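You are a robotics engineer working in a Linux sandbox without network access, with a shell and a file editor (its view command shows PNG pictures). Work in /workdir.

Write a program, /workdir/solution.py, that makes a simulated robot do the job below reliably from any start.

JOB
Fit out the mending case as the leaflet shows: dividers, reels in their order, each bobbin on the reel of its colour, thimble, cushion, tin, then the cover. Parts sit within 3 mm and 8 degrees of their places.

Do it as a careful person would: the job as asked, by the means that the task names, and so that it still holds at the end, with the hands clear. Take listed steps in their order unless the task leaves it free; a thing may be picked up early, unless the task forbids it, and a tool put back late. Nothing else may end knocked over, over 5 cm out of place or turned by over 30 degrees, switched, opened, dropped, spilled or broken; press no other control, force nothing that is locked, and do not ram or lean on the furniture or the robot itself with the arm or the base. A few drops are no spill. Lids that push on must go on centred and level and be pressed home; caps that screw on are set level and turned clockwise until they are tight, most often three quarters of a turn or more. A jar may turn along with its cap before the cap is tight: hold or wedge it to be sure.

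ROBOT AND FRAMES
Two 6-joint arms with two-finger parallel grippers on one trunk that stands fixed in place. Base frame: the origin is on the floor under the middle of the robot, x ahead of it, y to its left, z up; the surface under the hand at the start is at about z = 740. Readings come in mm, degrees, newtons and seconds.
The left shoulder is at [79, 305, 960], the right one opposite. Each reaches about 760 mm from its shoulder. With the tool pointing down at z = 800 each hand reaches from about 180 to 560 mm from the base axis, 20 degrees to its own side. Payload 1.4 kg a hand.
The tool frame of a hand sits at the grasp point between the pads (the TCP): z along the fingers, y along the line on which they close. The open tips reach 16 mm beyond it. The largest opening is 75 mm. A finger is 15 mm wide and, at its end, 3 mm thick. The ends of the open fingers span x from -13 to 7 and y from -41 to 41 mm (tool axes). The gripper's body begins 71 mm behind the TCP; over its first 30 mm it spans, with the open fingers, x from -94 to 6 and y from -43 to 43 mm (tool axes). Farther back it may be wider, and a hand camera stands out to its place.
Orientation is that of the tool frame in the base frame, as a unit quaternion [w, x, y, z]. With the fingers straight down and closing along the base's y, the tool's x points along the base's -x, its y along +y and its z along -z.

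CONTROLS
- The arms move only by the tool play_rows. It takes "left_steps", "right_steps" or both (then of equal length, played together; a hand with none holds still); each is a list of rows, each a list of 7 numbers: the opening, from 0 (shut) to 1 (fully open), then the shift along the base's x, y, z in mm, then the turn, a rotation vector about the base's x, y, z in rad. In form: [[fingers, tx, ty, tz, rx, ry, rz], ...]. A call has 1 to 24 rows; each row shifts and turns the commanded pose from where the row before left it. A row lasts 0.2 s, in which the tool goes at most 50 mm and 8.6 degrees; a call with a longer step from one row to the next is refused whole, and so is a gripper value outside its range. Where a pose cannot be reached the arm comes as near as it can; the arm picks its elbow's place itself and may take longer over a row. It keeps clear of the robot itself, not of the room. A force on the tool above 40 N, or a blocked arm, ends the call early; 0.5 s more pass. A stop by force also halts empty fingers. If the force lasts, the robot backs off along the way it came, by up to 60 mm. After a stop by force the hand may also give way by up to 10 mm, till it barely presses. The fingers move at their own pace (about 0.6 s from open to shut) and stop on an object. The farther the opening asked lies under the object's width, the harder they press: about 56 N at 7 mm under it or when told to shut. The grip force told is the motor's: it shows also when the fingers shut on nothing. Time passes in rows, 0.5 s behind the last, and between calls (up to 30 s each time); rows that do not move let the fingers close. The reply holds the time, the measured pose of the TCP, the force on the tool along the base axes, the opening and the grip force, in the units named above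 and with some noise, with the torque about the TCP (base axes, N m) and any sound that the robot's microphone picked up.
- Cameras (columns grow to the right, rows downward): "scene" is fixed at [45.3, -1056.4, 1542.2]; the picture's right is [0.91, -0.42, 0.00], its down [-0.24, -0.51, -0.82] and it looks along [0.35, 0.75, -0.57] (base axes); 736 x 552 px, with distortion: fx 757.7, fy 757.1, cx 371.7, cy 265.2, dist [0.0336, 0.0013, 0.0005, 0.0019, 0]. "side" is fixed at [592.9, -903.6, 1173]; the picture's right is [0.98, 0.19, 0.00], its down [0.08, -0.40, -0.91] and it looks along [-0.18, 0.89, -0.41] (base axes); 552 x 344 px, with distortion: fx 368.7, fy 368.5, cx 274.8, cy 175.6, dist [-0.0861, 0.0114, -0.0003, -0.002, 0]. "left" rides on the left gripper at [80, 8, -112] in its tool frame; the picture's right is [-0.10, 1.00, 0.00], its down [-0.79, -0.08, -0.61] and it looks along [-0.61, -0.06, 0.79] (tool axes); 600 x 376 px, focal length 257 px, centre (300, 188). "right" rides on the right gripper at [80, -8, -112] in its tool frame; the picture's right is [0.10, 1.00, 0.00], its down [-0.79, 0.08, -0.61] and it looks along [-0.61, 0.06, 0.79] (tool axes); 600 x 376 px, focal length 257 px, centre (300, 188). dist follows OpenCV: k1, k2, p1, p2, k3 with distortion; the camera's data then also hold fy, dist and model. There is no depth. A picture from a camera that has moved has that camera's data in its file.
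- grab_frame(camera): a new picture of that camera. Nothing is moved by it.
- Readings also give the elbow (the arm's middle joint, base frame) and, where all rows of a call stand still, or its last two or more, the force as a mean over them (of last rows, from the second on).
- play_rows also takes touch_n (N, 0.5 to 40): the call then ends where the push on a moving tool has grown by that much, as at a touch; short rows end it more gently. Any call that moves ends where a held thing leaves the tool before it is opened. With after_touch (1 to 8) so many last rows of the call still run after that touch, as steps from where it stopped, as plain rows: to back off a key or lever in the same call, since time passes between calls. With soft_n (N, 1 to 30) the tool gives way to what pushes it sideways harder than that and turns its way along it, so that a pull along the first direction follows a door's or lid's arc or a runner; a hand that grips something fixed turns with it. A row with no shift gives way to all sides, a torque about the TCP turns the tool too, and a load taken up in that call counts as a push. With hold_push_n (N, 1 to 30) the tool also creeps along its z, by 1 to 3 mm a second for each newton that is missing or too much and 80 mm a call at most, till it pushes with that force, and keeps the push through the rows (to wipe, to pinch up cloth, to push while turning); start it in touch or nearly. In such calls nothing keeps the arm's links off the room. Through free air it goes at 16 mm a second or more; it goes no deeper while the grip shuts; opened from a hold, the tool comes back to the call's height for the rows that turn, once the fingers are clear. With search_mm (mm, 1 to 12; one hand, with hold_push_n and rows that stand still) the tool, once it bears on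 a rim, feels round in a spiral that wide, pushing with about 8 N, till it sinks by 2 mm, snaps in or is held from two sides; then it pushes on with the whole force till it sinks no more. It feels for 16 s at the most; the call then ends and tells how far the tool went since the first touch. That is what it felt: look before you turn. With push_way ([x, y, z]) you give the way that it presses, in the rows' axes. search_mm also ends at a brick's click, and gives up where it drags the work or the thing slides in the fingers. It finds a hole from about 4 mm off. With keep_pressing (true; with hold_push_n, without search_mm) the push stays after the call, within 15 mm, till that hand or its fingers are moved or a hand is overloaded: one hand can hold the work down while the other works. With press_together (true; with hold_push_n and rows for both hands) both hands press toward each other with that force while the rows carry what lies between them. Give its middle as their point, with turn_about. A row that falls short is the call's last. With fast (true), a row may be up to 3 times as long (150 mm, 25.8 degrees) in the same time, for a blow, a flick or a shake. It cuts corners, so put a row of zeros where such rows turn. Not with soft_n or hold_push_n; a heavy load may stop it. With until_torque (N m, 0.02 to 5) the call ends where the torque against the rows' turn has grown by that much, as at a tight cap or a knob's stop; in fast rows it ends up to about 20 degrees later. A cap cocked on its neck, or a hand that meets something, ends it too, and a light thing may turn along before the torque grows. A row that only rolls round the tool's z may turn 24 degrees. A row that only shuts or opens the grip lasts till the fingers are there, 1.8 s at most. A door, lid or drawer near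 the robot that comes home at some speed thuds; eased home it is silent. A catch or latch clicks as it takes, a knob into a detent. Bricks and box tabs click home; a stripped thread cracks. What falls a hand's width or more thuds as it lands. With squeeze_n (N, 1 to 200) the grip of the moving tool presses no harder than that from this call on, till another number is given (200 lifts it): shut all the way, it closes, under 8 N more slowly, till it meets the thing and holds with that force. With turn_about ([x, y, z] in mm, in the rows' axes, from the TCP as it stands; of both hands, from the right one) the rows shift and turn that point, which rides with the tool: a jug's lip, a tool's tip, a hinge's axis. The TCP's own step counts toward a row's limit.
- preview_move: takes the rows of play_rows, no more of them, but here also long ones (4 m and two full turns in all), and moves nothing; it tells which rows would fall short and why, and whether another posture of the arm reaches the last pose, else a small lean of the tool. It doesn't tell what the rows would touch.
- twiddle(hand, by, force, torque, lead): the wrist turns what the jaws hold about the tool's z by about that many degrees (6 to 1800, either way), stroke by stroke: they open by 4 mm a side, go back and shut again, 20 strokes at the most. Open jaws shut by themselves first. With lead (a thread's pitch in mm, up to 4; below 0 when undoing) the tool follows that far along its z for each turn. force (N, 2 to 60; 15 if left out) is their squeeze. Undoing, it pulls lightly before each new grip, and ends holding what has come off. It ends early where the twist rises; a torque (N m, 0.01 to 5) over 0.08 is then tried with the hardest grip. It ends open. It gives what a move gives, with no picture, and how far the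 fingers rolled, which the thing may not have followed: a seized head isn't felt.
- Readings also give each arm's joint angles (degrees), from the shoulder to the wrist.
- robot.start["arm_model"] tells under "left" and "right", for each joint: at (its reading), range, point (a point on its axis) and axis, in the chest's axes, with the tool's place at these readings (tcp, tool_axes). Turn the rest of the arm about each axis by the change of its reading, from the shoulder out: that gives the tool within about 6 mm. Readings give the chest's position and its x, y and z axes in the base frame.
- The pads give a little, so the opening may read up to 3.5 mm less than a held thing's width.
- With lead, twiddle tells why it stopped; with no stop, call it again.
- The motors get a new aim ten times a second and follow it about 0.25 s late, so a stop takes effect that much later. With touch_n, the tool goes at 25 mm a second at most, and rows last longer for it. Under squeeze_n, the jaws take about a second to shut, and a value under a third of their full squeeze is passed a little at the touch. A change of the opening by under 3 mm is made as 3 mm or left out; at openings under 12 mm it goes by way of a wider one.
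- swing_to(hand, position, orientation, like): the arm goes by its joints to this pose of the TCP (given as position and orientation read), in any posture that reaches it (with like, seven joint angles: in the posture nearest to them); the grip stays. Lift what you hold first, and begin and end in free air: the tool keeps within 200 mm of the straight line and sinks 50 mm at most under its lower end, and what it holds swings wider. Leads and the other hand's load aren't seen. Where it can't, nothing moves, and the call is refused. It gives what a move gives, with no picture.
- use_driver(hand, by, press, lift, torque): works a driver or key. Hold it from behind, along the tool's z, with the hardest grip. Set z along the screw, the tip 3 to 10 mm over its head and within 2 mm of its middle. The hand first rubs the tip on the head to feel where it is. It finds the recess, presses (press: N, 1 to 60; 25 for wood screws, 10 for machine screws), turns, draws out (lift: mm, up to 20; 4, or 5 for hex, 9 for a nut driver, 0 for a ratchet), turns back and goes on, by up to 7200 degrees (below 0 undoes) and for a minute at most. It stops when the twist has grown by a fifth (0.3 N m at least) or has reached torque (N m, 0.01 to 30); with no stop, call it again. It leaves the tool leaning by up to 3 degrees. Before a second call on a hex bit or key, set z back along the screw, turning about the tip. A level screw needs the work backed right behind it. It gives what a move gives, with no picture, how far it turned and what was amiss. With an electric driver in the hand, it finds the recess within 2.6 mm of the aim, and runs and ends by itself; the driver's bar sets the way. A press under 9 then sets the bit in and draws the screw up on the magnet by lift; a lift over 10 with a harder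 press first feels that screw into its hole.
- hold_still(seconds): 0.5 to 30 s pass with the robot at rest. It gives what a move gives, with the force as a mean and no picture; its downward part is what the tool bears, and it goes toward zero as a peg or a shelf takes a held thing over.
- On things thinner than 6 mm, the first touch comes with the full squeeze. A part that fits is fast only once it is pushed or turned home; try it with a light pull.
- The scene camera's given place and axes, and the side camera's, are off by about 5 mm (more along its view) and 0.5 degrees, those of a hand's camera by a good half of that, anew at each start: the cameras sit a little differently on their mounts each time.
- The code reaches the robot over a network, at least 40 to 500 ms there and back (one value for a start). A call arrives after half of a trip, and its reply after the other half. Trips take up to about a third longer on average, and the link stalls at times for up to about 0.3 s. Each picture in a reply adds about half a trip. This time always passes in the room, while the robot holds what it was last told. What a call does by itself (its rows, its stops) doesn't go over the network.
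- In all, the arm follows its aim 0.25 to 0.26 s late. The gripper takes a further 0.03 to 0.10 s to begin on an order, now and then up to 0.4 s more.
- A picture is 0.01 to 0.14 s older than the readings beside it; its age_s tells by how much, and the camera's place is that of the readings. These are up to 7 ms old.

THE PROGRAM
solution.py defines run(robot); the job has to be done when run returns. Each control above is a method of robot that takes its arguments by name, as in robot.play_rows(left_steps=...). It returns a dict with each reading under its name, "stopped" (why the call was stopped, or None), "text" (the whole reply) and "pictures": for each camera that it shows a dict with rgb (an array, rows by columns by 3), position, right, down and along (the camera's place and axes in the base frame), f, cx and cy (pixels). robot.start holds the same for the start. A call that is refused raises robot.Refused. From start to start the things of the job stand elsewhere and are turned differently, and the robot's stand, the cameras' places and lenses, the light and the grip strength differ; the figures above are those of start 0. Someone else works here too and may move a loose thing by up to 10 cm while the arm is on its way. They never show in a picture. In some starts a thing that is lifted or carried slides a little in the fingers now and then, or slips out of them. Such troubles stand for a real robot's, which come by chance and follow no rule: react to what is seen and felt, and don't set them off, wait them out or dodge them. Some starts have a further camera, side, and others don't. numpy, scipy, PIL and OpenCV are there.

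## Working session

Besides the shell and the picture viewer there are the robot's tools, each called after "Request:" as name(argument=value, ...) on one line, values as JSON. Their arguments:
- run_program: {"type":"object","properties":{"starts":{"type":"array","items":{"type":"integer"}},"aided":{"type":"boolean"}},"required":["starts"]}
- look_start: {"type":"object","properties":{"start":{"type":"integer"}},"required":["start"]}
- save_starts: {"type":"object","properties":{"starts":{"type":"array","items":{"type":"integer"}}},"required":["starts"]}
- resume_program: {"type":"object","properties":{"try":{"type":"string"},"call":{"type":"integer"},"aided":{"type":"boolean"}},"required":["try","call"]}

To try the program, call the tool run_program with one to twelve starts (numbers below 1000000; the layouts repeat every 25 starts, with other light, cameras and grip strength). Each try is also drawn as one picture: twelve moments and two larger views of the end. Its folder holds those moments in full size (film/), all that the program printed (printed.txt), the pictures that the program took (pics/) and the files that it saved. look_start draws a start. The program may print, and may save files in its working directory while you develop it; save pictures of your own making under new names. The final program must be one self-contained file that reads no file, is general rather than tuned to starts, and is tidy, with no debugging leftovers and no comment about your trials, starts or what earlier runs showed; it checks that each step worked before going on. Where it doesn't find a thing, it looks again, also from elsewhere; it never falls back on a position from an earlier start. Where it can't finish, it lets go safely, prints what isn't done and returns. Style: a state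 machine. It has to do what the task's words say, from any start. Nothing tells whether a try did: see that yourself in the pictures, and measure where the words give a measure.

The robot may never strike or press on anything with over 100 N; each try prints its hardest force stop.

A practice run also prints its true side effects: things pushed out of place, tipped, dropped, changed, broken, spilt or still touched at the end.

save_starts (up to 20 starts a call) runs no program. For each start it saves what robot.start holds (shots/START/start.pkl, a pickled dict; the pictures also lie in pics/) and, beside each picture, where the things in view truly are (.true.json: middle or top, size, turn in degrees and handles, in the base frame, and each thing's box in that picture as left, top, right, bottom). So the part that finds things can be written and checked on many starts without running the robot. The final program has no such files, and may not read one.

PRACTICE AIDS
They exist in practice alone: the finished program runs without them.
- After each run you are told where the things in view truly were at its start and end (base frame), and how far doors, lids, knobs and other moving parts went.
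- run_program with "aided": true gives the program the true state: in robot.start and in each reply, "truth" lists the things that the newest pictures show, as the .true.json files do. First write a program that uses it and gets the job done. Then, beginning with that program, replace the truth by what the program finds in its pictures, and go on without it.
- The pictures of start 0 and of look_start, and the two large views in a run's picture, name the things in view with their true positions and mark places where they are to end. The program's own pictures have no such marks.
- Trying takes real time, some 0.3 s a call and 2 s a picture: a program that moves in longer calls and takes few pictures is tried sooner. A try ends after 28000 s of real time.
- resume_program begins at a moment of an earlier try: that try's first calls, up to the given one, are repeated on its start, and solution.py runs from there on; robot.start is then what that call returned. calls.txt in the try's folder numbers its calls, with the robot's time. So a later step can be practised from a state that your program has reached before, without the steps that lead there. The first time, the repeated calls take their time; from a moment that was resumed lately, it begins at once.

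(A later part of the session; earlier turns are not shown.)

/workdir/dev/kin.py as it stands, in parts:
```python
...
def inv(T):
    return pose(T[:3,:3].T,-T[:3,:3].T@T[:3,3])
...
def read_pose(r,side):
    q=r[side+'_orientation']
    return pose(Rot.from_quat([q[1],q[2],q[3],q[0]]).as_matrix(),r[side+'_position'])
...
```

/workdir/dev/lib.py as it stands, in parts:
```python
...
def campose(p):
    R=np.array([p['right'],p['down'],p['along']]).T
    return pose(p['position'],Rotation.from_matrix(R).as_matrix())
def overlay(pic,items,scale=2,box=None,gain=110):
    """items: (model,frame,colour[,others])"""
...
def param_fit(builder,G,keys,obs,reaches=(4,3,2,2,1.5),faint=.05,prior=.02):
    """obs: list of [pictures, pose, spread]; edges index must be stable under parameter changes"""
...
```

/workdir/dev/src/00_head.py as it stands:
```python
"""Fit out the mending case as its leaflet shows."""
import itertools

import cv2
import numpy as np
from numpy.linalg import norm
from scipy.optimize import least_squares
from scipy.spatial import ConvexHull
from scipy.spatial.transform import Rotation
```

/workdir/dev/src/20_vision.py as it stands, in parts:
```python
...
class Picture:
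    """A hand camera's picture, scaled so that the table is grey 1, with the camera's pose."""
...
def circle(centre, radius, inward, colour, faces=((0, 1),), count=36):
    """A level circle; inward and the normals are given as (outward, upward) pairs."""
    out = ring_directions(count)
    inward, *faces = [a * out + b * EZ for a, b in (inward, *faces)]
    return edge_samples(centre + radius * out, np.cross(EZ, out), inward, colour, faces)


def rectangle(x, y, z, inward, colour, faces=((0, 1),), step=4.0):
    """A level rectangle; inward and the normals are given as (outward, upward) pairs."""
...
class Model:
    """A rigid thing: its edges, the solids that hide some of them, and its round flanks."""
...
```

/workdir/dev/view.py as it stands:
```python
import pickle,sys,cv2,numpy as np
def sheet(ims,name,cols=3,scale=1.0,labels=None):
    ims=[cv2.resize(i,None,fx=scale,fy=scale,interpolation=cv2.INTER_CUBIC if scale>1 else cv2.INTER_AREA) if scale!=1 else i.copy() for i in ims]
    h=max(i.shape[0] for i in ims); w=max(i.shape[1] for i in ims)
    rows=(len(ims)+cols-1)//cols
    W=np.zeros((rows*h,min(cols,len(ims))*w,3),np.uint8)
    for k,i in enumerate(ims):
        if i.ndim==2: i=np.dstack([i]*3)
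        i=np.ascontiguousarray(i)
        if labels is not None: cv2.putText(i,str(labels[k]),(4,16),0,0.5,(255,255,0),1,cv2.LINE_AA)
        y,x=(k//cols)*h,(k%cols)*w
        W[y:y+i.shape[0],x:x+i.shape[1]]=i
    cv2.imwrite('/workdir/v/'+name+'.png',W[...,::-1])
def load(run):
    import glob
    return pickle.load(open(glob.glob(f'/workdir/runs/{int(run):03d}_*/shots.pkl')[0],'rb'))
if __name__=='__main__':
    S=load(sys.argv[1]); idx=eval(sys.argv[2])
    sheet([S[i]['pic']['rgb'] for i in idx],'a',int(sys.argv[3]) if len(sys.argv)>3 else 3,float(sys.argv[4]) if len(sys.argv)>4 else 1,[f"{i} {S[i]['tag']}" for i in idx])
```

View /workdir/v/a.png

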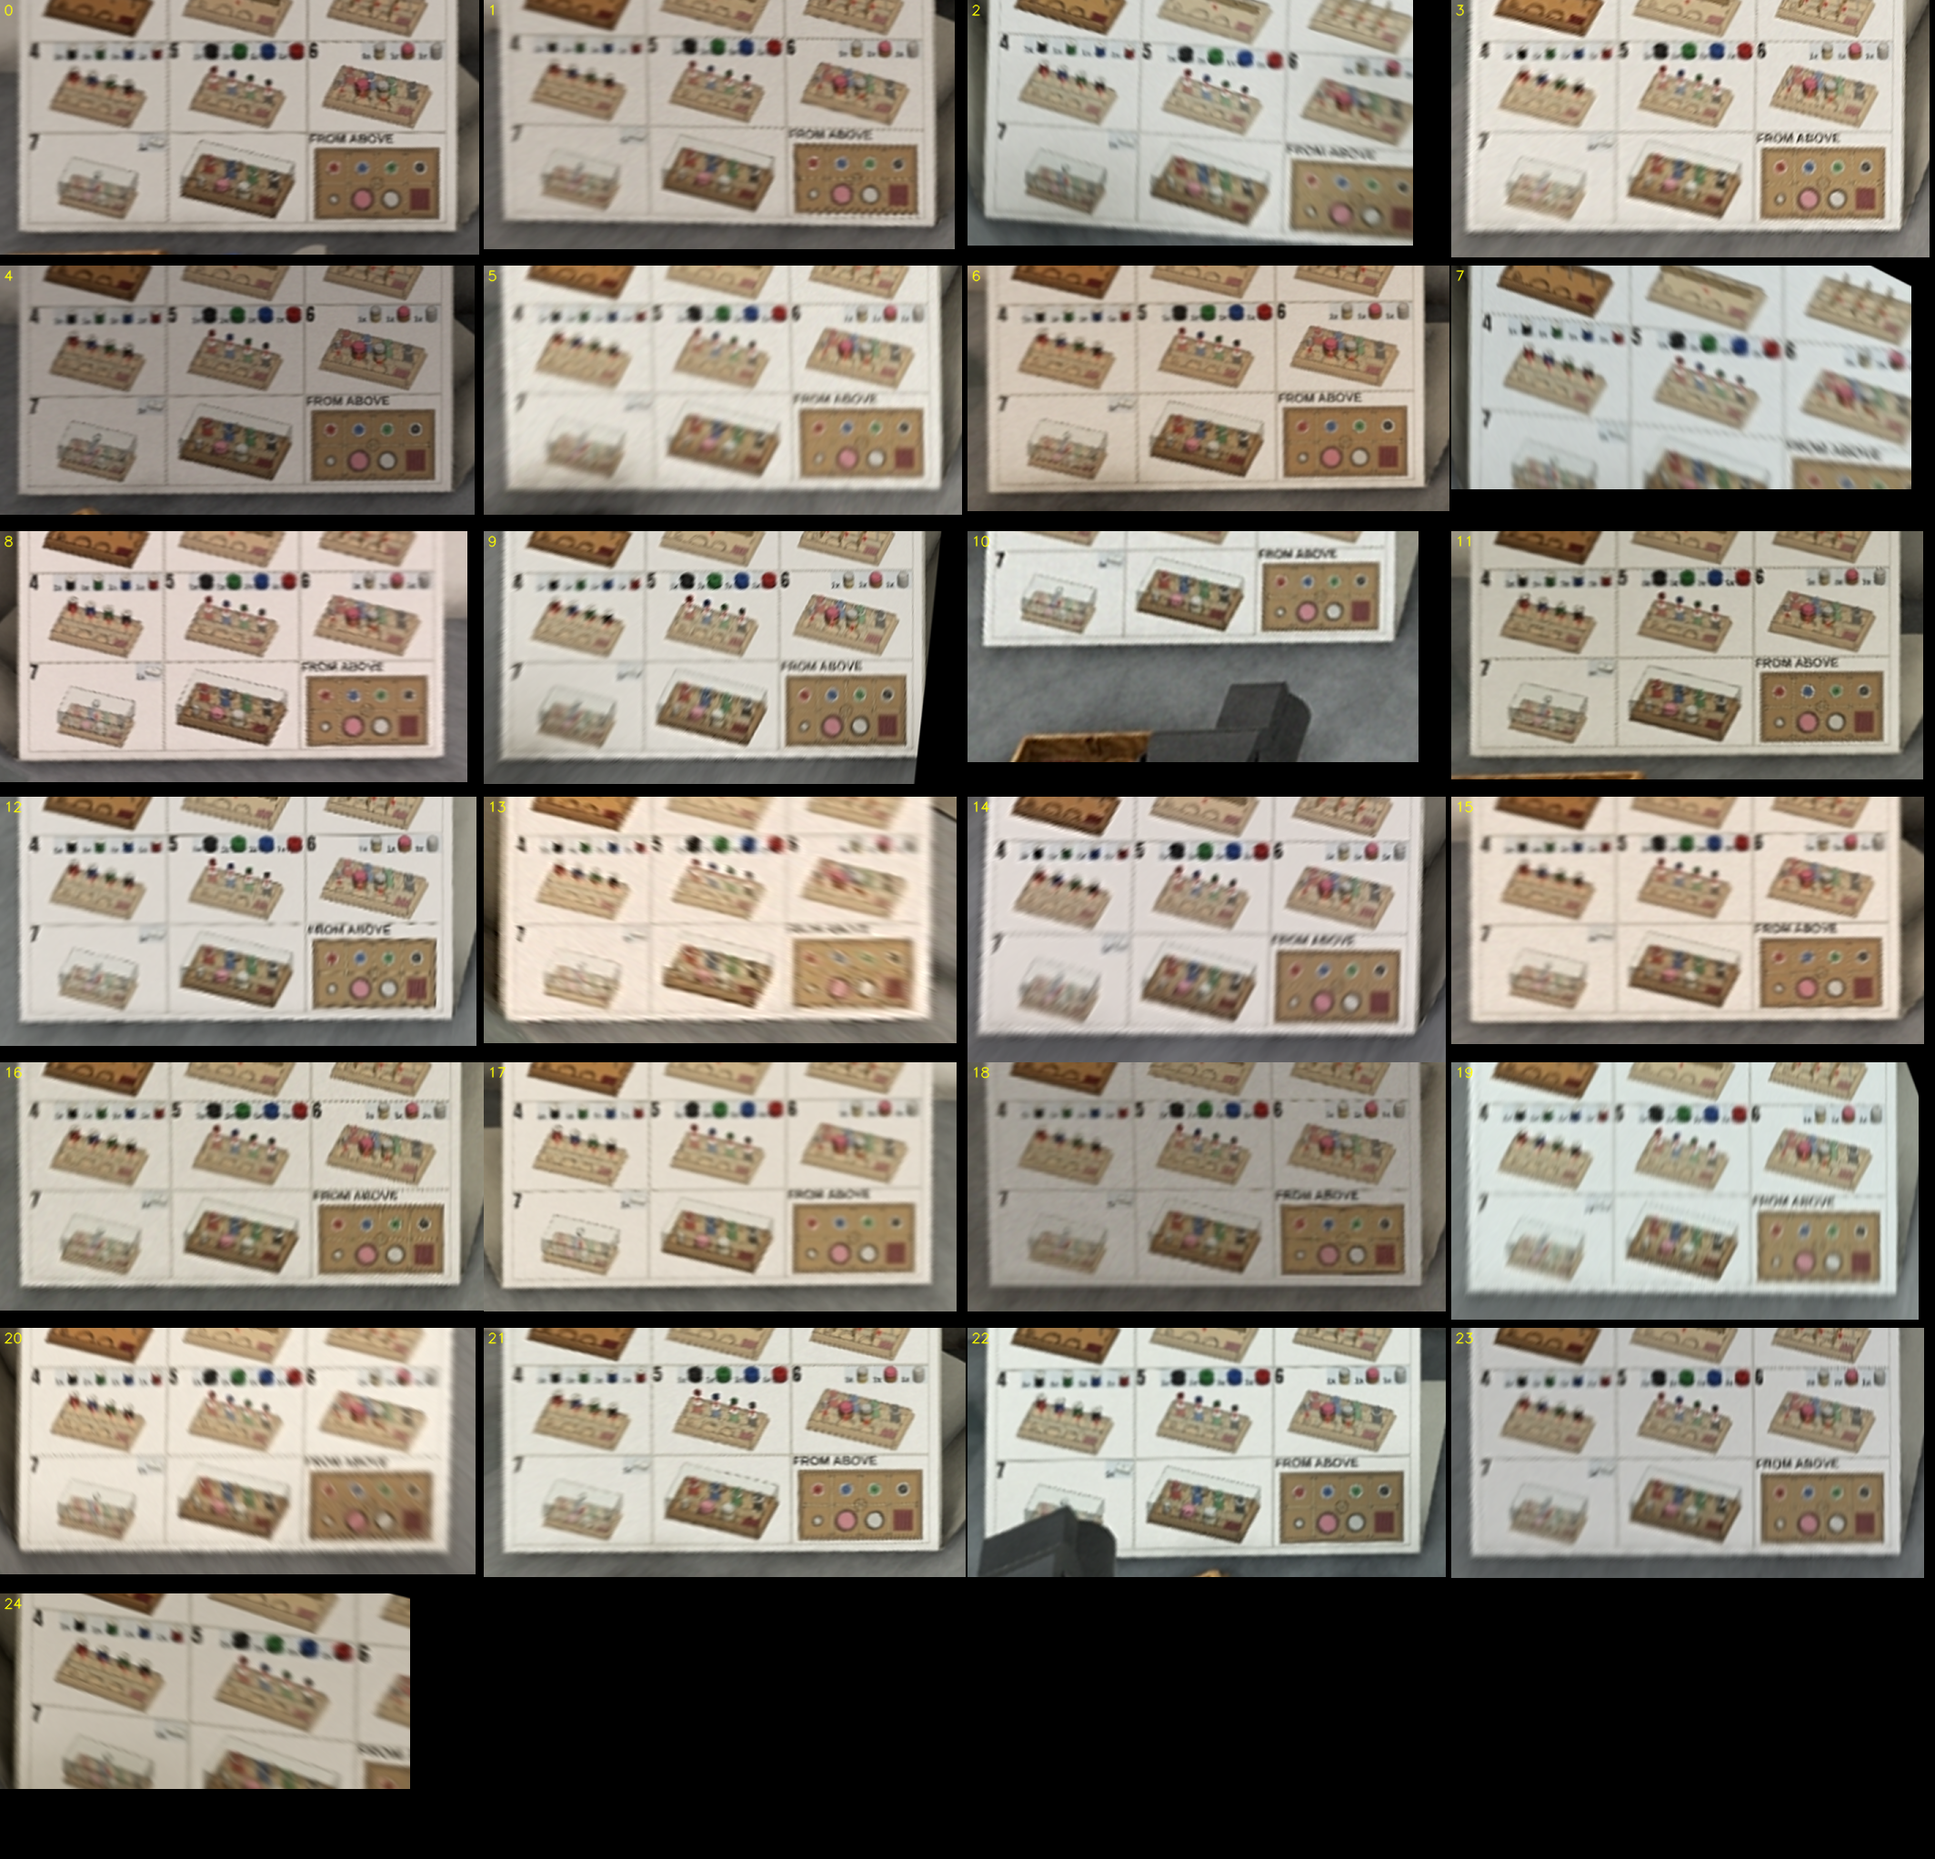

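```bash
cd /workdir/dev
cat > src/10_geometry.py <<'E'
# ---------------------------------------------------------------- geometry

EX, EY, EZ = np.eye(3)
TABLE = 740.0


def turn(axis, degrees):
    return Rotation.from_rotvec(np.multiply.outer(degrees, axis), degrees=True).as_matrix()


def pose(position=(0, 0, 0), rotation=np.eye(3)):
    """A 4 x 4 pose, or a stack of them."""
    shape = np.broadcast_shapes(np.shape(position)[:-1], rotation.shape[:-2])
    matrix = np.zeros((*shape, 4, 4))
    matrix[..., :3, :3], matrix[..., :3, 3], matrix[..., 3, 3] = rotation, position, 1
    return matrix


def standing(x, y, yaw=0.0, z=TABLE):
    return pose((x, y, z), turn(EZ, yaw))


def pointing_down(position, yaw, tilt=0.0):
    """A tool pose whose fingers point down, tilted toward the yaw; the camera lies behind."""
    return pose(position, turn(EZ, yaw) @ turn(EY, 180 - np.asarray(tilt)))


def shifted(frame, offset):
    return pose(frame[..., :3, 3] + offset, frame[..., :3, :3])


def bearing(vectors):
    return np.degrees(np.arctan2(vectors[..., 1], vectors[..., 0]))


def yaw_of(frame):
    return bearing(frame[..., :3, 0])


def lean_of(frame):
    return np.degrees(np.arccos(np.clip(frame[2, 2], -1, 1)))


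def levelled(frame):
    return standing(*frame[:2, 3], yaw_of(frame))


def wrap(degrees, period=360):
    return (degrees + period / 2) % period - period / 2


def apply(frame, points):
    return np.asarray(points, float) @ frame[:3, :3].T + frame[:3, 3]


def from_twist(twist):
    """The pose for a turn (rotation vector, degrees) and a shift (mm)."""
    return pose(twist[..., 3:], Rotation.from_rotvec(twist[..., :3], degrees=True).as_matrix())


def to_twist(frame):
    angles = Rotation.from_matrix(frame[..., :3, :3]).as_rotvec(degrees=True)
    return np.concatenate([angles, frame[..., :3, 3]], -1)


def difference(start, end):
    """The turn and the shift from one pose to another, in the base's axes."""
    rotation = end[..., :3, :3] @ np.swapaxes(start[..., :3, :3], -1, -2)
    return to_twist(pose(end[..., :3, 3] - start[..., :3, 3], rotation))


def straight(start, end, count):
    """Evenly spaced poses after the start, up to the end."""
    steps = from_twist(np.outer(np.arange(1, count + 1) / count, difference(start, end)))
    return pose(start[:3, 3] + steps[:, :3, 3], steps[:, :3, :3] @ start[:3, :3])


def unit(vectors):
    return vectors / np.maximum(norm(vectors, axis=-1, keepdims=True), 1e-9)


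def ring_directions(count):
    angles = np.arange(count) * 2 * np.pi / count
    return np.stack([np.cos(angles), np.sin(angles), np.zeros(count)], 1)


class Solid:
    """A convex body, as its corners and the planes of its faces."""

    def __init__(self, corners, planes=None):
        self.corners = np.asarray(corners, float)
        if planes is None:
            planes = np.unique(ConvexHull(self.corners).equations.round(5), axis=0)
        self.planes = planes

    @classmethod
    def box(cls, x, y, z):
        return cls(list(itertools.product(x, y, z)))

    @classmethod
    def round(cls, radius, z, centre=(0, 0)):
        rim = radius * ring_directions(16) + (*centre, 0)
        return cls(np.concatenate([rim + height * EZ for height in z]))

    def at(self, frame):
        return Solid(apply(frame, self.corners), self.planes @ inv(frame))

    def distance(self, points):
        return (points @ self.planes[:, :3].T + self.planes[:, 3]).max(-1)

    def hides(self, points, eye, margin=0.0):
        """Which of the points it hides from the eye, when it is grown by the margin."""
        height = points @ self.planes[:, :3].T + self.planes[:, 3] - margin
        slope = unit(eye - points) @ self.planes[:, :3].T
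        crossing = -height / np.where(np.abs(slope) < 1e-9, 1e-9, slope)
        enter = np.where(slope < 0, crossing, 0).max(1)
        leave = np.where(slope >= 0, crossing, np.inf).min(1)
        return np.minimum(leave, norm(eye - points, axis=1)) > np.maximum(enter, 0) + 0.3

    def surface(self, spacing):
        """Points spread over its faces."""
        points = []
        for a, b, c in self.corners[ConvexHull(self.corners).simplices]:
            count = int(max(norm(b - a), norm(c - a), norm(c - b)) / spacing) + 1
            points += [a + ((b - a) * i + (c - a) * j) / count
                       for i in range(count + 1) for j in range(count + 1 - i)]
        points = np.concatenate([self.corners, points])
        _, first = np.unique(np.floor(points / spacing), axis=0, return_index=True)
        return points[np.union1d(first, np.arange(len(self.corners)))]


def placed(solids, frame):
    return [solid.at(frame) for solid in solids]
E
sed -i 's/from numpy.linalg import norm/from numpy.linalg import inv, norm/' src/00_head.py
cat > src/40_kinematics.py <<'E'
# ---------------------------------------------------------------- kinematics and calibration

UPPER_ARM, FOREARM, FOREARM_BEND, WRIST = 264.0, 252.2, 13.76, 74.0
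WRIST_TO_TCP = np.array([44.0, 0.0, 166.3])
JOINT_RANGE = np.array([(-110, 110), (-25, 110), (30, 168), (-86, 86), (-84, 84), (-115, 115)])
LONGEST_STRETCH = 507.0

# What an arm's errors are expected to be and how widely they vary: the zeros of its six joints,
# the pose of its stand, the pose of its gripper, and five ways in which it sags.
USUAL_ERRORS = np.r_[np.zeros(18), 0.35, 1.0, 0.9, 0.0, 0.0]
ERROR_SPREAD = np.r_[[2.0] * 6, 0.7, 1.0, 0.7, 5, 5, 5, [0.4] * 3, [1.5] * 3, 0.4, 0.5, 0.5, 2, 2]


class Kinematics:
    """One arm's geometry as its motors read it, and the errors by which it truly differs."""

    def __init__(self, sign):
        self.shoulder = np.array([60.0, 300.0 * sign, 960.0])
        self.errors = USUAL_ERRORS.copy()

    def forward(self, joints):
        swing, lift, elbow, pitch, lean, roll = np.moveaxis(joints, -1, 0)
        wrist = 20 * EX + sum(length * turn(EY, angle)[..., 2] for length, angle in (
            (UPPER_ARM, lift), (FOREARM, lift + elbow - FOREARM_BEND),
            (WRIST, lift + elbow + pitch)))
        rotation = turn(EY, lift + elbow + pitch) @ turn(EX, lean) @ turn(EZ, roll)
        stand = pose(self.shoulder, turn(EZ, swing))
        return stand @ pose(wrist + rotation @ WRIST_TO_TCP, rotation)

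    def inverse(self, reading):
        """The joint angles for a pose as it is read, and how far the arm is stretched there."""
        rotation = reading[..., :3, :3]
        wrist = reading[..., :3, 3] - rotation @ WRIST_TO_TCP - self.shoulder
        swing = bearing(wrist)
        hand = Rotation.from_matrix(turn(EZ, -swing) @ rotation).as_euler("YXZ")
        pitch, lean, roll = np.moveaxis(hand, -1, 0)
        out = norm(wrist[..., :2], axis=-1) - 20 - WRIST * np.sin(pitch)
        up = wrist[..., 2] - WRIST * np.cos(pitch)
        stretch = np.hypot(out, up)
        cosine = (stretch ** 2 - UPPER_ARM ** 2 - FOREARM ** 2) / (2 * UPPER_ARM * FOREARM)
        bend = np.arccos(np.clip(cosine, -1, 1))
        lift = np.arctan2(out, up) - np.arctan2(FOREARM * np.sin(bend),
                                                UPPER_ARM + FOREARM * np.cos(bend))
        elbow = bend + np.radians(FOREARM_BEND)
        rest = np.degrees([lift, elbow, pitch % (2 * np.pi) - lift - elbow, lean, roll])
        return np.stack([swing, *rest], -1), stretch

    def true_pose(self, joints, errors=None):
        errors = self.errors if errors is None else errors
        _, lift, elbow, pitch, lean, _ = np.radians(np.moveaxis(joints, -1, 0))
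        forearm, hand = np.sin(lift + elbow - np.radians(FOREARM_BEND)) - 1, lift + elbow + pitch
        sag, none = errors[18:], np.zeros_like(lift)
        sag = np.stack([none, sag[0] * np.sin(lift) + sag[3] * forearm, sag[4] * forearm,
                        sag[1] * np.sin(hand), sag[2] * np.sin(lean) * np.cos(hand), none], -1)
        stand = pose(self.shoulder) @ from_twist(errors[6:12]) @ pose(-self.shoulder)
        return stand @ self.forward(joints + errors[:6] + sag) @ from_twist(errors[12:18])

    def truth_for(self, reading):
        joints, _ = self.inverse(reading)
        return self.true_pose(joints) @ inv(self.forward(joints)) @ reading

    def reading_for(self, target):
        reading = target
        for _ in range(4):
            reading = reading @ inv(self.truth_for(reading)) @ target
        return reading

    def slack(self, target):
        """How far inside its limits the arm is at a true pose (degrees, or mm of stretch)."""
        joints, stretch = self.inverse(self.reading_for(target))
        inside = np.minimum(joints - JOINT_RANGE[:, 0], JOINT_RANGE[:, 1] - joints).min(-1)
        return np.minimum(inside, LONGEST_STRETCH - stretch)


class Calibration:
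    """Finds both arms' errors from what their cameras saw of things that stood still."""

    def __init__(self, arms):
        self.arms, self.landmarks, self.sightings = arms, [], []

    def new_landmark(self, frame):
        self.landmarks.append([*frame[:2, 3], yaw_of(frame)])
        return len(self.landmarks) - 1

    def add(self, landmark, arm, picture, fit):
        tool = inv(fit.pose) @ picture.camera @ inv(arm.mount)
        back = tool[:3, :3].T
        lever = np.radians(np.cross(np.eye(3), tool[:3, 3])).T
        carry = np.block([[back, np.zeros((3, 3))], [back @ lever, back]])
        scatter = 0.5 * carry @ inv(fit.information + 1e-4 * np.eye(6)) @ carry.T
        scatter += np.diag([0.15] * 3 + [0.6] * 3) ** 2
        whiten = inv(np.linalg.cholesky(scatter))
        self.sightings.append((self.arms.index(arm), landmark, picture.joints, tool, whiten))

    def solve(self):
        which, landmark, joints, tool, whiten = map(np.array, zip(*self.sightings))
        split = len(self.arms) * len(USUAL_ERRORS)

        def misfit(values):
            errors, marks = values[:split].reshape(len(self.arms), -1), values[split:]
            x, y, yaw = marks.reshape(-1, 3)[landmark].T
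            seen = pose(np.c_[x, y, np.full(len(x), TABLE)], turn(EZ, yaw)) @ tool
            for k, arm in enumerate(self.arms):
                own = which == k
                if own.any():
                    seen[own] = inv(arm.kinematics.true_pose(joints[own], errors[k])) @ seen[own]
            off = np.einsum("nij,nj->ni", whiten, to_twist(seen))
            off /= (1 + (off ** 2).sum(1, keepdims=True) / 20) ** 0.4
            return np.r_[off.ravel(), ((errors - USUAL_ERRORS) / ERROR_SPREAD).ravel()]

        start = np.concatenate([*(arm.kinematics.errors for arm in self.arms), *self.landmarks])
        values = least_squares(misfit, start, x_scale="jac", max_nfev=15, ftol=1e-3).x
        for arm, errors in zip(self.arms, np.split(values[:split], len(self.arms))):
            arm.kinematics.errors = errors
        self.landmarks = list(values[split:].reshape(-1, 3))
E
cat > t6.py <<'E'
from lib import *
S=pickle.load(open('../runs/006_start24/shots.pkl','rb'))
np.set_printoptions(precision=6)
print({k:v for k,v in S[3]['pic'].items() if k!='rgb'})
np.set_printoptions(precision=2)
from kin import read_pose
for side in('left','right'):
  X=np.array([to_twist(inv(read_pose(s['read'],side))@campose(s['pic'])) for s in S if s['cam']==side]); print(X.mean(0),X.std(0))
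  for st in range(0,25,4):
    d=pickle.load(open(f'../shots/{st}/start.pkl','rb')); print(to_twist(inv(read_pose(d,side))@campose(d['pictures'][side])))
J=np.array([s['read'][s['cam']+'_joint angles'] for s in S]);print(J.min(0),J.max(0))
print(d['arm_model']['left'])
ims=[S[i]['pic']['rgb'] for i in (3,20,45,60)]
sheet(ims,'a',2,1.6)
E
python3 t6.py
```

```text
{'position': array([ 388.1, -164.7, 1013.6]), 'right': array([-0.9367,  0.2564, -0.2385]), 'down': array([-0.0958,  0.4674,  0.8788]), 'along': array([ 0.3368,  0.846 , -0.4132]), 'f': 256.8, 'cx': 300.0, 'cy': 188.0, 'age_s': 0.031}
[ -28.47  -31.4    91.76   79.5     7.77 -111.81] [0.07 0.06 0.06 0.46 0.65 0.24]
[ -28.48  -31.48   91.8    79.2     7.81 -112.18]
[ -28.47  -31.45   91.73   80.44    7.17 -112.23]
[ -28.39  -31.35   91.72   79.47    6.96 -112.  ]
[ -28.31  -31.3    91.75   78.79    8.47 -112.44]
[ -28.47  -31.36   91.71   80.66    7.04 -111.84]
[ -28.6   -31.33   91.71   80.85    6.93 -112.27]
[ -28.47  -31.4    91.77   79.69    6.67 -112.  ]
[ -30.56  -27.75   81.08   80.05   -7.9  -111.12] [0.08 0.07 0.05 0.43 0.29 0.25]
[ -30.58  -27.75   81.04   79.62   -7.9  -110.93]
[ -30.69  -27.81   81.02   79.93   -7.87 -110.81]
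[ -30.55  -27.74   80.96   79.48   -8.15 -111.24]
[ -30.49  -27.7    81.     80.12   -7.88 -110.75]
[ -30.52  -27.72   80.94   80.19   -8.13 -110.87]
[ -30.66  -27.81   81.05   80.42   -8.17 -111.05]
[ -30.55  -27.78   81.04   80.02   -8.2  -110.93]
[   4.    -9.4    0.    46.3   14.2   30.2 -106.3] [ 56.7  56.2   0.  129.8  84.5 115.3 112.1]
{'at': [31.68, 16.93, 0.0, 83.72, 79.09, 89.84, 31.58], 'range': [[-148.0, 173.0], [-88.0, 118.0], [0.0, 0.0], [2.0, 175.0], [-88.0, 88.0], [2.0, 178.0], [-118.0, 118.0]], 'point': [[60.0, 300.0, -40.9], [77.0, 289.5, 0.0], [77.0, 289.5, 0.0], [142.4, 249.1, 252.6], [356.8, 116.8, 266.2], [390.7, 95.9, 192.4], [357.2, 116.5, 156.9]], 'axis': [[0.0, 0.0, -1.0], [0.5251, 0.851, 0.0], [0.0, 0.0, 0.0], [0.5251, 0.851, 0.0], [0.5251, 0.851, 0.0], [0.851, -0.5251, 0.0044], [-0.0023, 0.0047, 1.0]], 'slides': [False, False, False, False, False, False, False], 'tcp': [313.4, 116.0, 25.8], 'tool_axes': [[-1.0, 0.0017, -0.0023], [0.0017, 1.0, -0.0047], [0.0023, -0.0047, -1.0]]}
```

View /workdir/v/a.png

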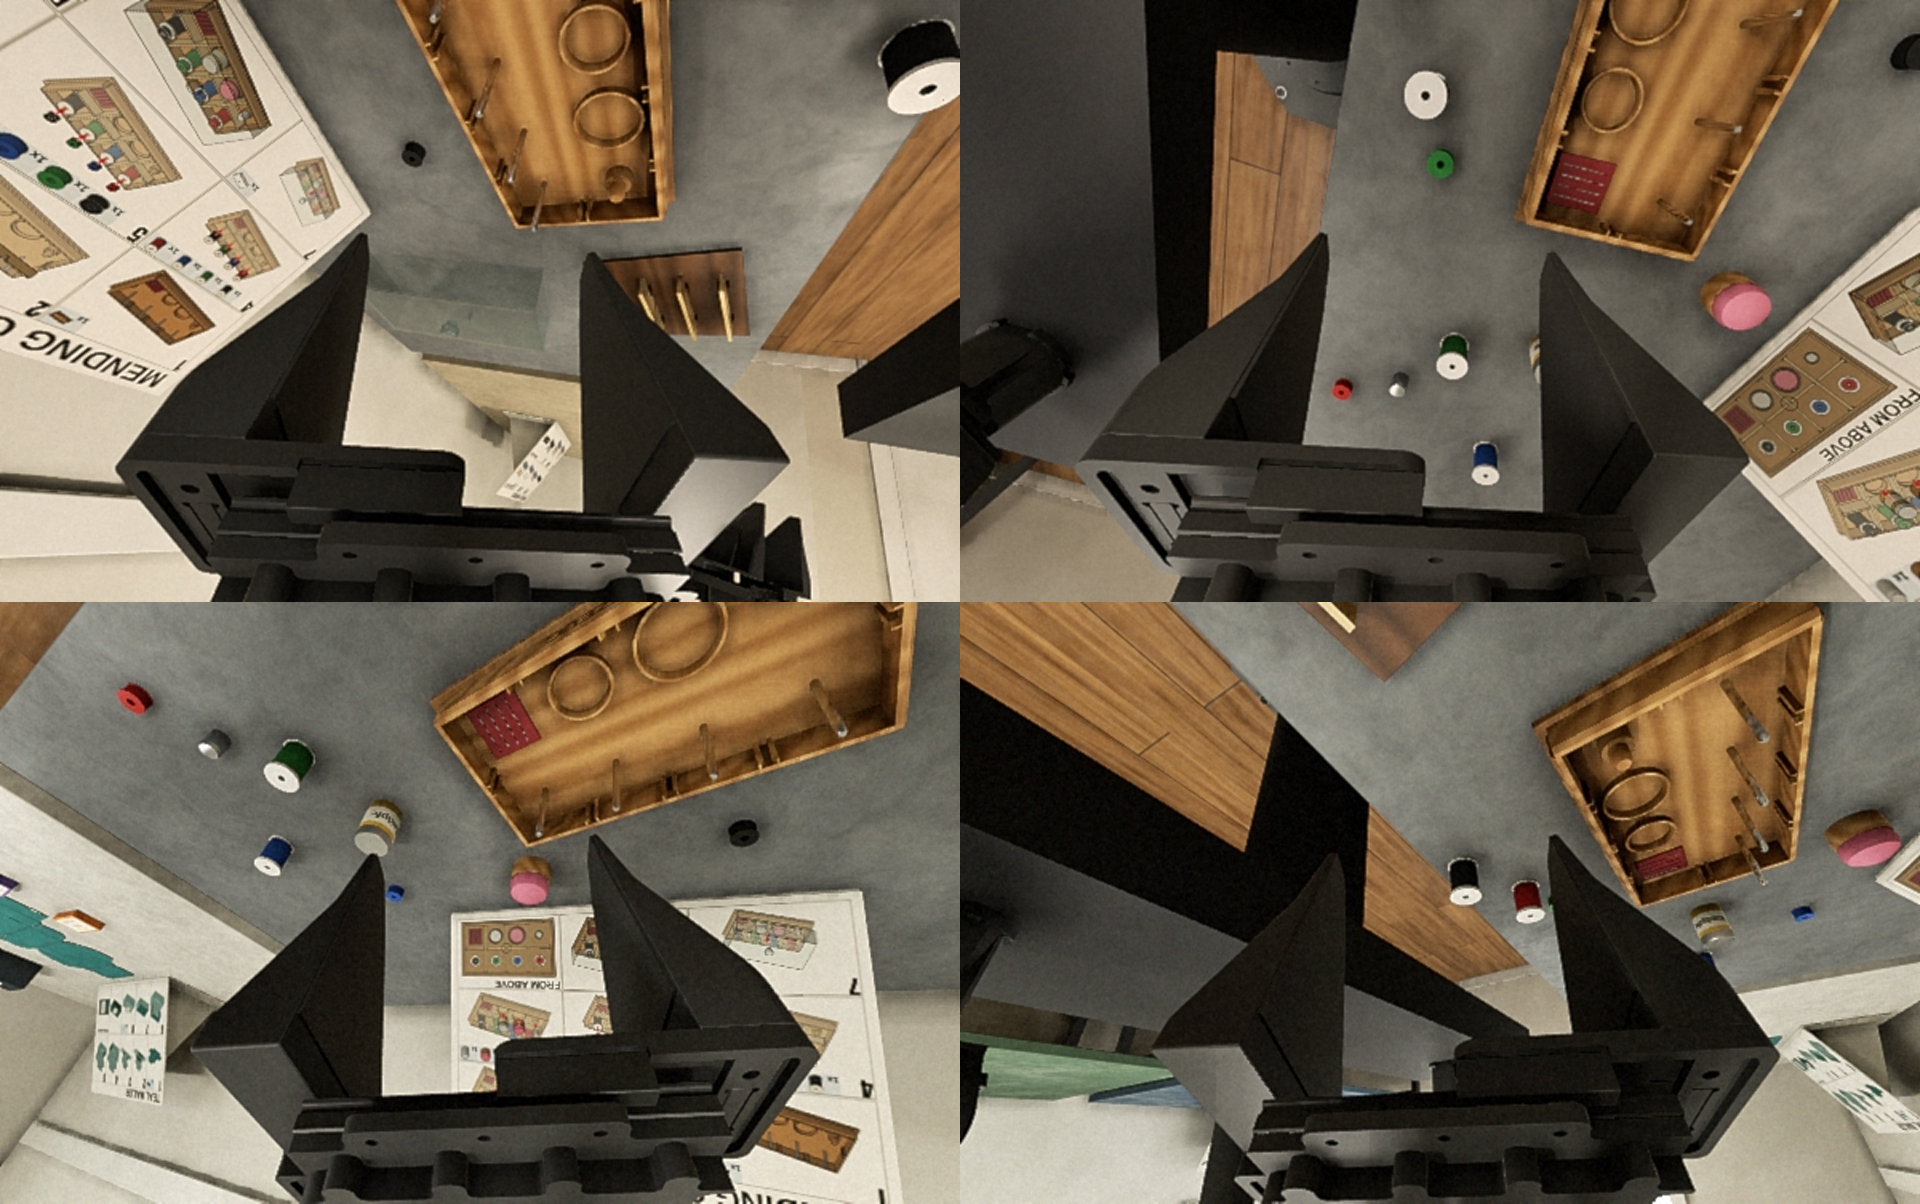

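```bash
cd /workdir/dev; cat > t6.py <<'E'
from lib import *
from kin import read_pose
for run in ('006_start24','006_start9'):
 S=pickle.load(open(f'../runs/{run}/shots.pkl','rb'))
 for side,sg in(('left',1),('right',-1)):
  K=Kinematics(sg); s_=[s for s in S if s['cam']==side]
  T=np.array([read_pose(s['read'],side) for s in s_]); C=np.array([campose(s['pic']) for s in s_])
  X=from_twist(to_twist(inv(T)@C).mean(0)); T2=C@inv(X)
  J=np.array([s['read'][side+'_joint angles'] for s in s_]); q=np.c_[-J[:,0],J[:,1],J[:,3],J[:,4],J[:,5]-90,J[:,6]]
  q1=K.inverse(T)[0]; q2=K.inverse(T2)[0]
  q=q*np.sign((q*q1).sum(0))
  print(side,(q1-q).mean(0),(q1-q).std(0),(q2-q).mean(0),(q2-q).std(0))
  F=K.forward(q); print(difference(F,T).std(0),difference(F,T2).std(0),difference(T,T2).std(0))
  if side=='right': print(np.c_[q,difference(T,T2)[:,3:],to_twist(inv(T)@T2)[:,3:]][:16])
E
python3 t6.py
```

```text
left [ 0.01  0.01 -0.02 -0.01 -0.   -0.  ] [0.04 0.06 0.08 0.08 0.05 0.06] [-0.06  0.09 -0.14 -0.01  0.03 -0.07] [0.06 0.06 0.07 0.06 0.03 0.07]
[0.05 0.06 0.05 0.22 0.21 0.23] [0.04 0.06 0.04 0.39 0.36 0.31] [0.05 0.05 0.05 0.32 0.34 0.2 ]
right [ 0.    0.   -0.01 -0.    0.    0.02] [0.03 0.05 0.1  0.08 0.05 0.05] [-0.04  0.01 -0.01  0.03  0.05 -0.04] [0.04 0.04 0.08 0.08 0.04 0.07]
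[0.06 0.05 0.05 0.23 0.21 0.28] [0.04 0.06 0.05 0.29 0.27 0.36] [0.05 0.05 0.05 0.22 0.22 0.26]
[[ 36.    27.    73.3   75.6  -15.   -64.5    0.14  -0.8   -0.42   0.9   -0.     0.19]
 [ 46.3   16.6  101.7   45.2   -1.5  -53.2   -0.03  -0.56  -0.27   0.58   0.17   0.13]
 [ 38.9    3.5  103.4   47.1  -12.1  -52.7    0.18  -0.64  -0.42   0.77  -0.06   0.13]
 [ 34.1   20.3   89.2   41.2   -7.8  -36.3    0.3   -0.75  -0.39   0.75  -0.46   0.14]
 [ 53.6    4.8  118.2   36.4    2.7  -33.1    0.    -0.34  -0.29   0.41   0.03   0.19]
 [ 50.3   21.3  104.6   26.5    2.5  -25.     0.    -0.76  -0.16   0.75  -0.2   -0.11]
 [ 55.5   42.7   69.3   56.4   -1.2  -23.2    0.04  -0.51  -0.11   0.51  -0.13   0.02]
 [ 56.7   32.1   69.    68.5   -6.1  -18.9    0.09  -0.45  -0.34   0.48  -0.2    0.24]
 [ 54.6   19.2  100.8   35.2   -7.9  -10.8    0.    -0.69  -0.13   0.62  -0.27  -0.17]
 [ 56.1   37.2   56.    71.9   -7.3   11.5    0.07  -0.52  -0.51   0.42  -0.48   0.34]
 [ 31.7   42.1   67.1   57.4   -1.8   15.9    0.2   -0.7   -0.19   0.03  -0.75   0.12]
 [ 28.5   27.7   92.4   41.     2.5   25.2   -0.27  -0.25  -0.02   0.27  -0.23  -0.1 ]
 [ 25.     3.2  110.4   36.9    3.3   25.4   -0.14  -0.15   0.08   0.08  -0.13  -0.16]
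 [ 30.2   50.2   49.5   69.7    3.3   35.8    0.21  -0.35  -0.03  -0.24  -0.33   0.05]
 [ 21.2   19.9   86.2   68.9   -0.2   44.     0.18  -0.26  -0.12  -0.26  -0.18   0.12]
 [ 39.3   17.8  100.6   47.9   19.6   65.4    0.04  -0.32  -0.17  -0.11  -0.28   0.21]]
left [-0.    0.02 -0.03  0.01 -0.   -0.  ] [0.04 0.05 0.09 0.08 0.04 0.06] [ 0.07  0.13 -0.21  0.09  0.04  0.08] [0.07 0.13 0.19 0.1  0.04 0.07]
[0.04 0.06 0.06 0.17 0.27 0.26] [0.04 0.07 0.04 0.29 0.43 0.26] [0.04 0.05 0.04 0.24 0.33 0.16]
right [-0.    0.01 -0.03  0.01 -0.   -0.  ] [0.05 0.05 0.08 0.09 0.06 0.06] [-0.01  0.09 -0.16  0.11  0.02 -0.03] [0.04 0.05 0.1  0.07 0.05 0.05]
[0.06 0.06 0.05 0.23 0.26 0.27] [0.04 0.06 0.05 0.29 0.27 0.3 ] [0.05 0.05 0.04 0.22 0.14 0.18]
[[ 50.4   29.2   83.8   50.3   -0.4  -48.3    0.3    0.11  -0.02  -0.05  -0.3    0.1 ]
 [ 45.5   15.    90.3   48.    -9.1  -47.1    0.34  -0.21  -0.28   0.35  -0.26   0.23]
 [ 42.2   34.6   60.2   78.1  -22.1  -45.1    0.56   0.04  -0.15  -0.01  -0.58   0.06]
 [ 37.7   36.8   64.5   49.2   -6.7  -33.1    0.26   0.2   -0.2   -0.14  -0.14   0.33]
 [ 59.7   16.4  105.    38.5    5.   -27.2    0.18  -0.13  -0.02   0.12  -0.18   0.03]
 [ 54.4   34.9   83.3   33.9    4.6  -21.4    0.13  -0.03  -0.1    0.04  -0.11   0.12]
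 [ 50.6   50.2   42.3   75.1   -3.3  -19.7    0.18   0.02   0.09  -0.1   -0.16  -0.07]
 [ 23.1   39.8   61.9   59.5    2.4    5.2    0.08   0.01  -0.19  -0.02  -0.02   0.21]
 [ 22.2   25.8   76.    49.8   -6.     8.6    0.07  -0.04  -0.28   0.07  -0.1    0.26]
 [ 34.7   46.1   50.    59.3    8.7    9.5    0.12   0.26  -0.01  -0.19   0.19   0.08]
 [ 33.2   42.7   67.6   52.     4.    29.7    0.16  -0.28  -0.25  -0.07  -0.31   0.25]
 [ 32.8   14.6   97.5   39.2    6.8   32.1    0.06   0.04   0.12  -0.11   0.05  -0.07]
 [ 46.7   56.6   41.7   55.     3.7   34.5   -0.29  -0.13   0.04   0.27  -0.05  -0.18]
 [ 30.6   25.9   94.5   32.1    7.1   39.1   -0.17  -0.04  -0.11   0.19  -0.08   0.01]
 [ 15.6   39.4   66.4   77.5  -18.1   40.1    0.63  -0.22  -0.09  -0.66   0.06  -0.06]
 [ 28.2   52.2   50.6   72.4   -6.7   47.9    0.38  -0.31  -0.08  -0.47  -0.18   0.04]]
```

```bash
cd /workdir/dev; cat > src/30_models.py <<'E'
# ---------------------------------------------------------------- the things, in mm

UP, OUT, IN, DOWN = (0, 1), (1, 0), (-1, 0), (0, -1)

# The case: x along its length, y toward the spindles, z up from the table.
FLOOR, RIM, SPINDLE_TOP = 8.0, 32.0, 62.0
CASE_WALLS = [Solid.box(x, y, (0, RIM)) for x, y in (
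    ((-126, 126), (-70, -64)), ((-126, 126), (64, 70)),
    ((-126, -120), (-70, 70)), ((120, 126), (-70, 70)))]
CASE_BASE = Solid.box((-130.5, 130.5), (-74.5, 74.5), (0, FLOOR))
SPINDLES = [Solid.round(2.5, (FLOOR, SPINDLE_TOP), (x, 33)) for x in (-90, -30, 30, 90)]
E
cat > t7.py <<'E'
from lib import *
from kin import read_pose
import sys
def hand(w,T):
    out=[]
    sec=[(16,-5,3),(0,-22,5),(-30,-47,15),(-55,-96,29),(-75,-96,29)]
    for s in(-1,1):
        for part in (sec[:3],sec[2:]):
            out.append(Solid([(x,s*(w/2+y),z) for z,back,t in part for x in(back,8) for y in(0,t)]))
    out.append(Solid.box((-96,12),(-62,62),(-110,-54)))
    return placed(out,T)
G=dict(ix=120,iy=64,ox=124,oy=68,h=32,bx=130.5,by=74.5,bz=8,fx=130.5,fy=74.5,fz=0,r1o=24.5,r1i=22.5,rz=15,r2o=21,r2i=19,ry=-33,px0=69.8,px1=110.2,py0=-55.5,py1=-10.5,pz=10,pr=4.5,ph=34)
def case(g):
    E=[rectangle((-g['ix'],g['ix']),(-g['iy'],g['iy']),g['h'],OUT,BRIGHT,(UP,IN)),
       rectangle((-g['ox'],g['ox']),(-g['oy'],g['oy']),g['h'],IN,LIT_WOOD,(UP,(-1,.3))),
       rectangle((-g['bx'],g['bx']),(-g['by'],g['by']),g['bz'],IN,WOODY,(UP,IN)),
       rectangle((-g['fx'],g['fx']),(-g['fy'],g['fy']),g['fz'],UP,WOODY,(OUT,)),
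       rectangle((g['px0'],g['px1']),(g['py0'],g['py1']),g['pz'],IN,CRIMSON,(UP,IN),3)]
    for x,k in((-30,'r1'),(30,'r2')):
        E+=[circle((x,g['ry'],g['rz']),g[k+'o'],IN,BRIGHT,(UP,(1,.3))),circle((x,g['ry'],g['rz']),g[k+'i'],OUT,BRIGHT,(UP,(-1,.3)))]
    return Model(E,[*CASE_WALLS[:0],*[Solid.box(x,y,(0,31)) for x,y in(((-125,125),(-69,-64.5)),((-125,125),(64.5,69)),((-125,-120.5),(-69,69)),((120.5,125),(-69,69)))],Solid.box((-129.5,129.5),(-73.5,73.5),(0,7)),*SPINDLES])
MOUNT={s:pose((80,8*g,z),Rotation.from_euler('ZYX',[90+5.6*g,0,-37.73],degrees=True).as_matrix()) for s,g,z in(('left',1,-112),('right',-1,-111))}
def mkpic(s,cam,w=75):
    rgb=s['pic']['rgb']; f=rgb.reshape(-1,3).astype(float)
    return Picture(s['pic'],cam,GREY[s['cam']],hand(w,cam@inv(MOUNT[s['cam']])))
GREY={'left':np.array([105,108,105.]),'right':np.array([105,108,105.])}
if __name__=='__main__':
    out=pickle.load(open('kin6.pkl','rb')); obs=[]
    for st,(C,D) in out.items():
        S=pickle.load(open(f'../runs/006_start{st}/shots.pkl','rb'))
        for d in D[::6]:
            s=[s for s in S if np.abs(campose(s['pic'])-d['camread']).max()<.05][0]
            obs.append([[mkpic(s,inv(d['M']))],np.eye(4),np.array([1,1,1,5,5,5.])])
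    keys=[k for k in G if k not in('ix','iy','h','pr','ph')]
    G=param_fit(case,G,keys,obs,(3,2,2))
    print([round(Fit(o[0],case(G),o[1],o[2],(2,)).support,2) for o in obs])
    sheet([overlay(o[0][0],[(case(G),o[1],(0,255,0))],2,(50,0,550,250)) for o in obs[2::9]],'a',2)
E
time python3 t7.py
```

```text
median 0.132 {'ox': 124.57, 'oy': 68.27, 'bx': 130.61, 'by': 74.68, 'bz': 7.67, 'fx': 131.05, 'fy': 74.6, 'fz': 2.38, 'r1o': 24.67, 'r1i': 22.4, 'rz': 14.64, 'r2o': 21.13, 'r2i': 18.86, 'ry': -33.21, 'px0': 70.3, 'px1': 109.9, 'py0': -55.04, 'py1': -11.34, 'pz': 10.54}
[0.93, 0.99, 0.99, 0.99, 0.98, 0.98, 0.95, 0.99, 0.96, 1.0, 0.92, 0.93, 0.86, 0.95, 0.93, 0.96, 0.99, 0.99, 0.98, 0.96, 0.95, 0.96, 0.88, 0.88, 0.93, 0.96, 0.89, 0.91, 0.86, 0.88, 0.96, 0.97, 0.98, 0.96, 0.98, 0.99]
real	1m19.647s
user	1m26.843s
sys	0m1.217s
```

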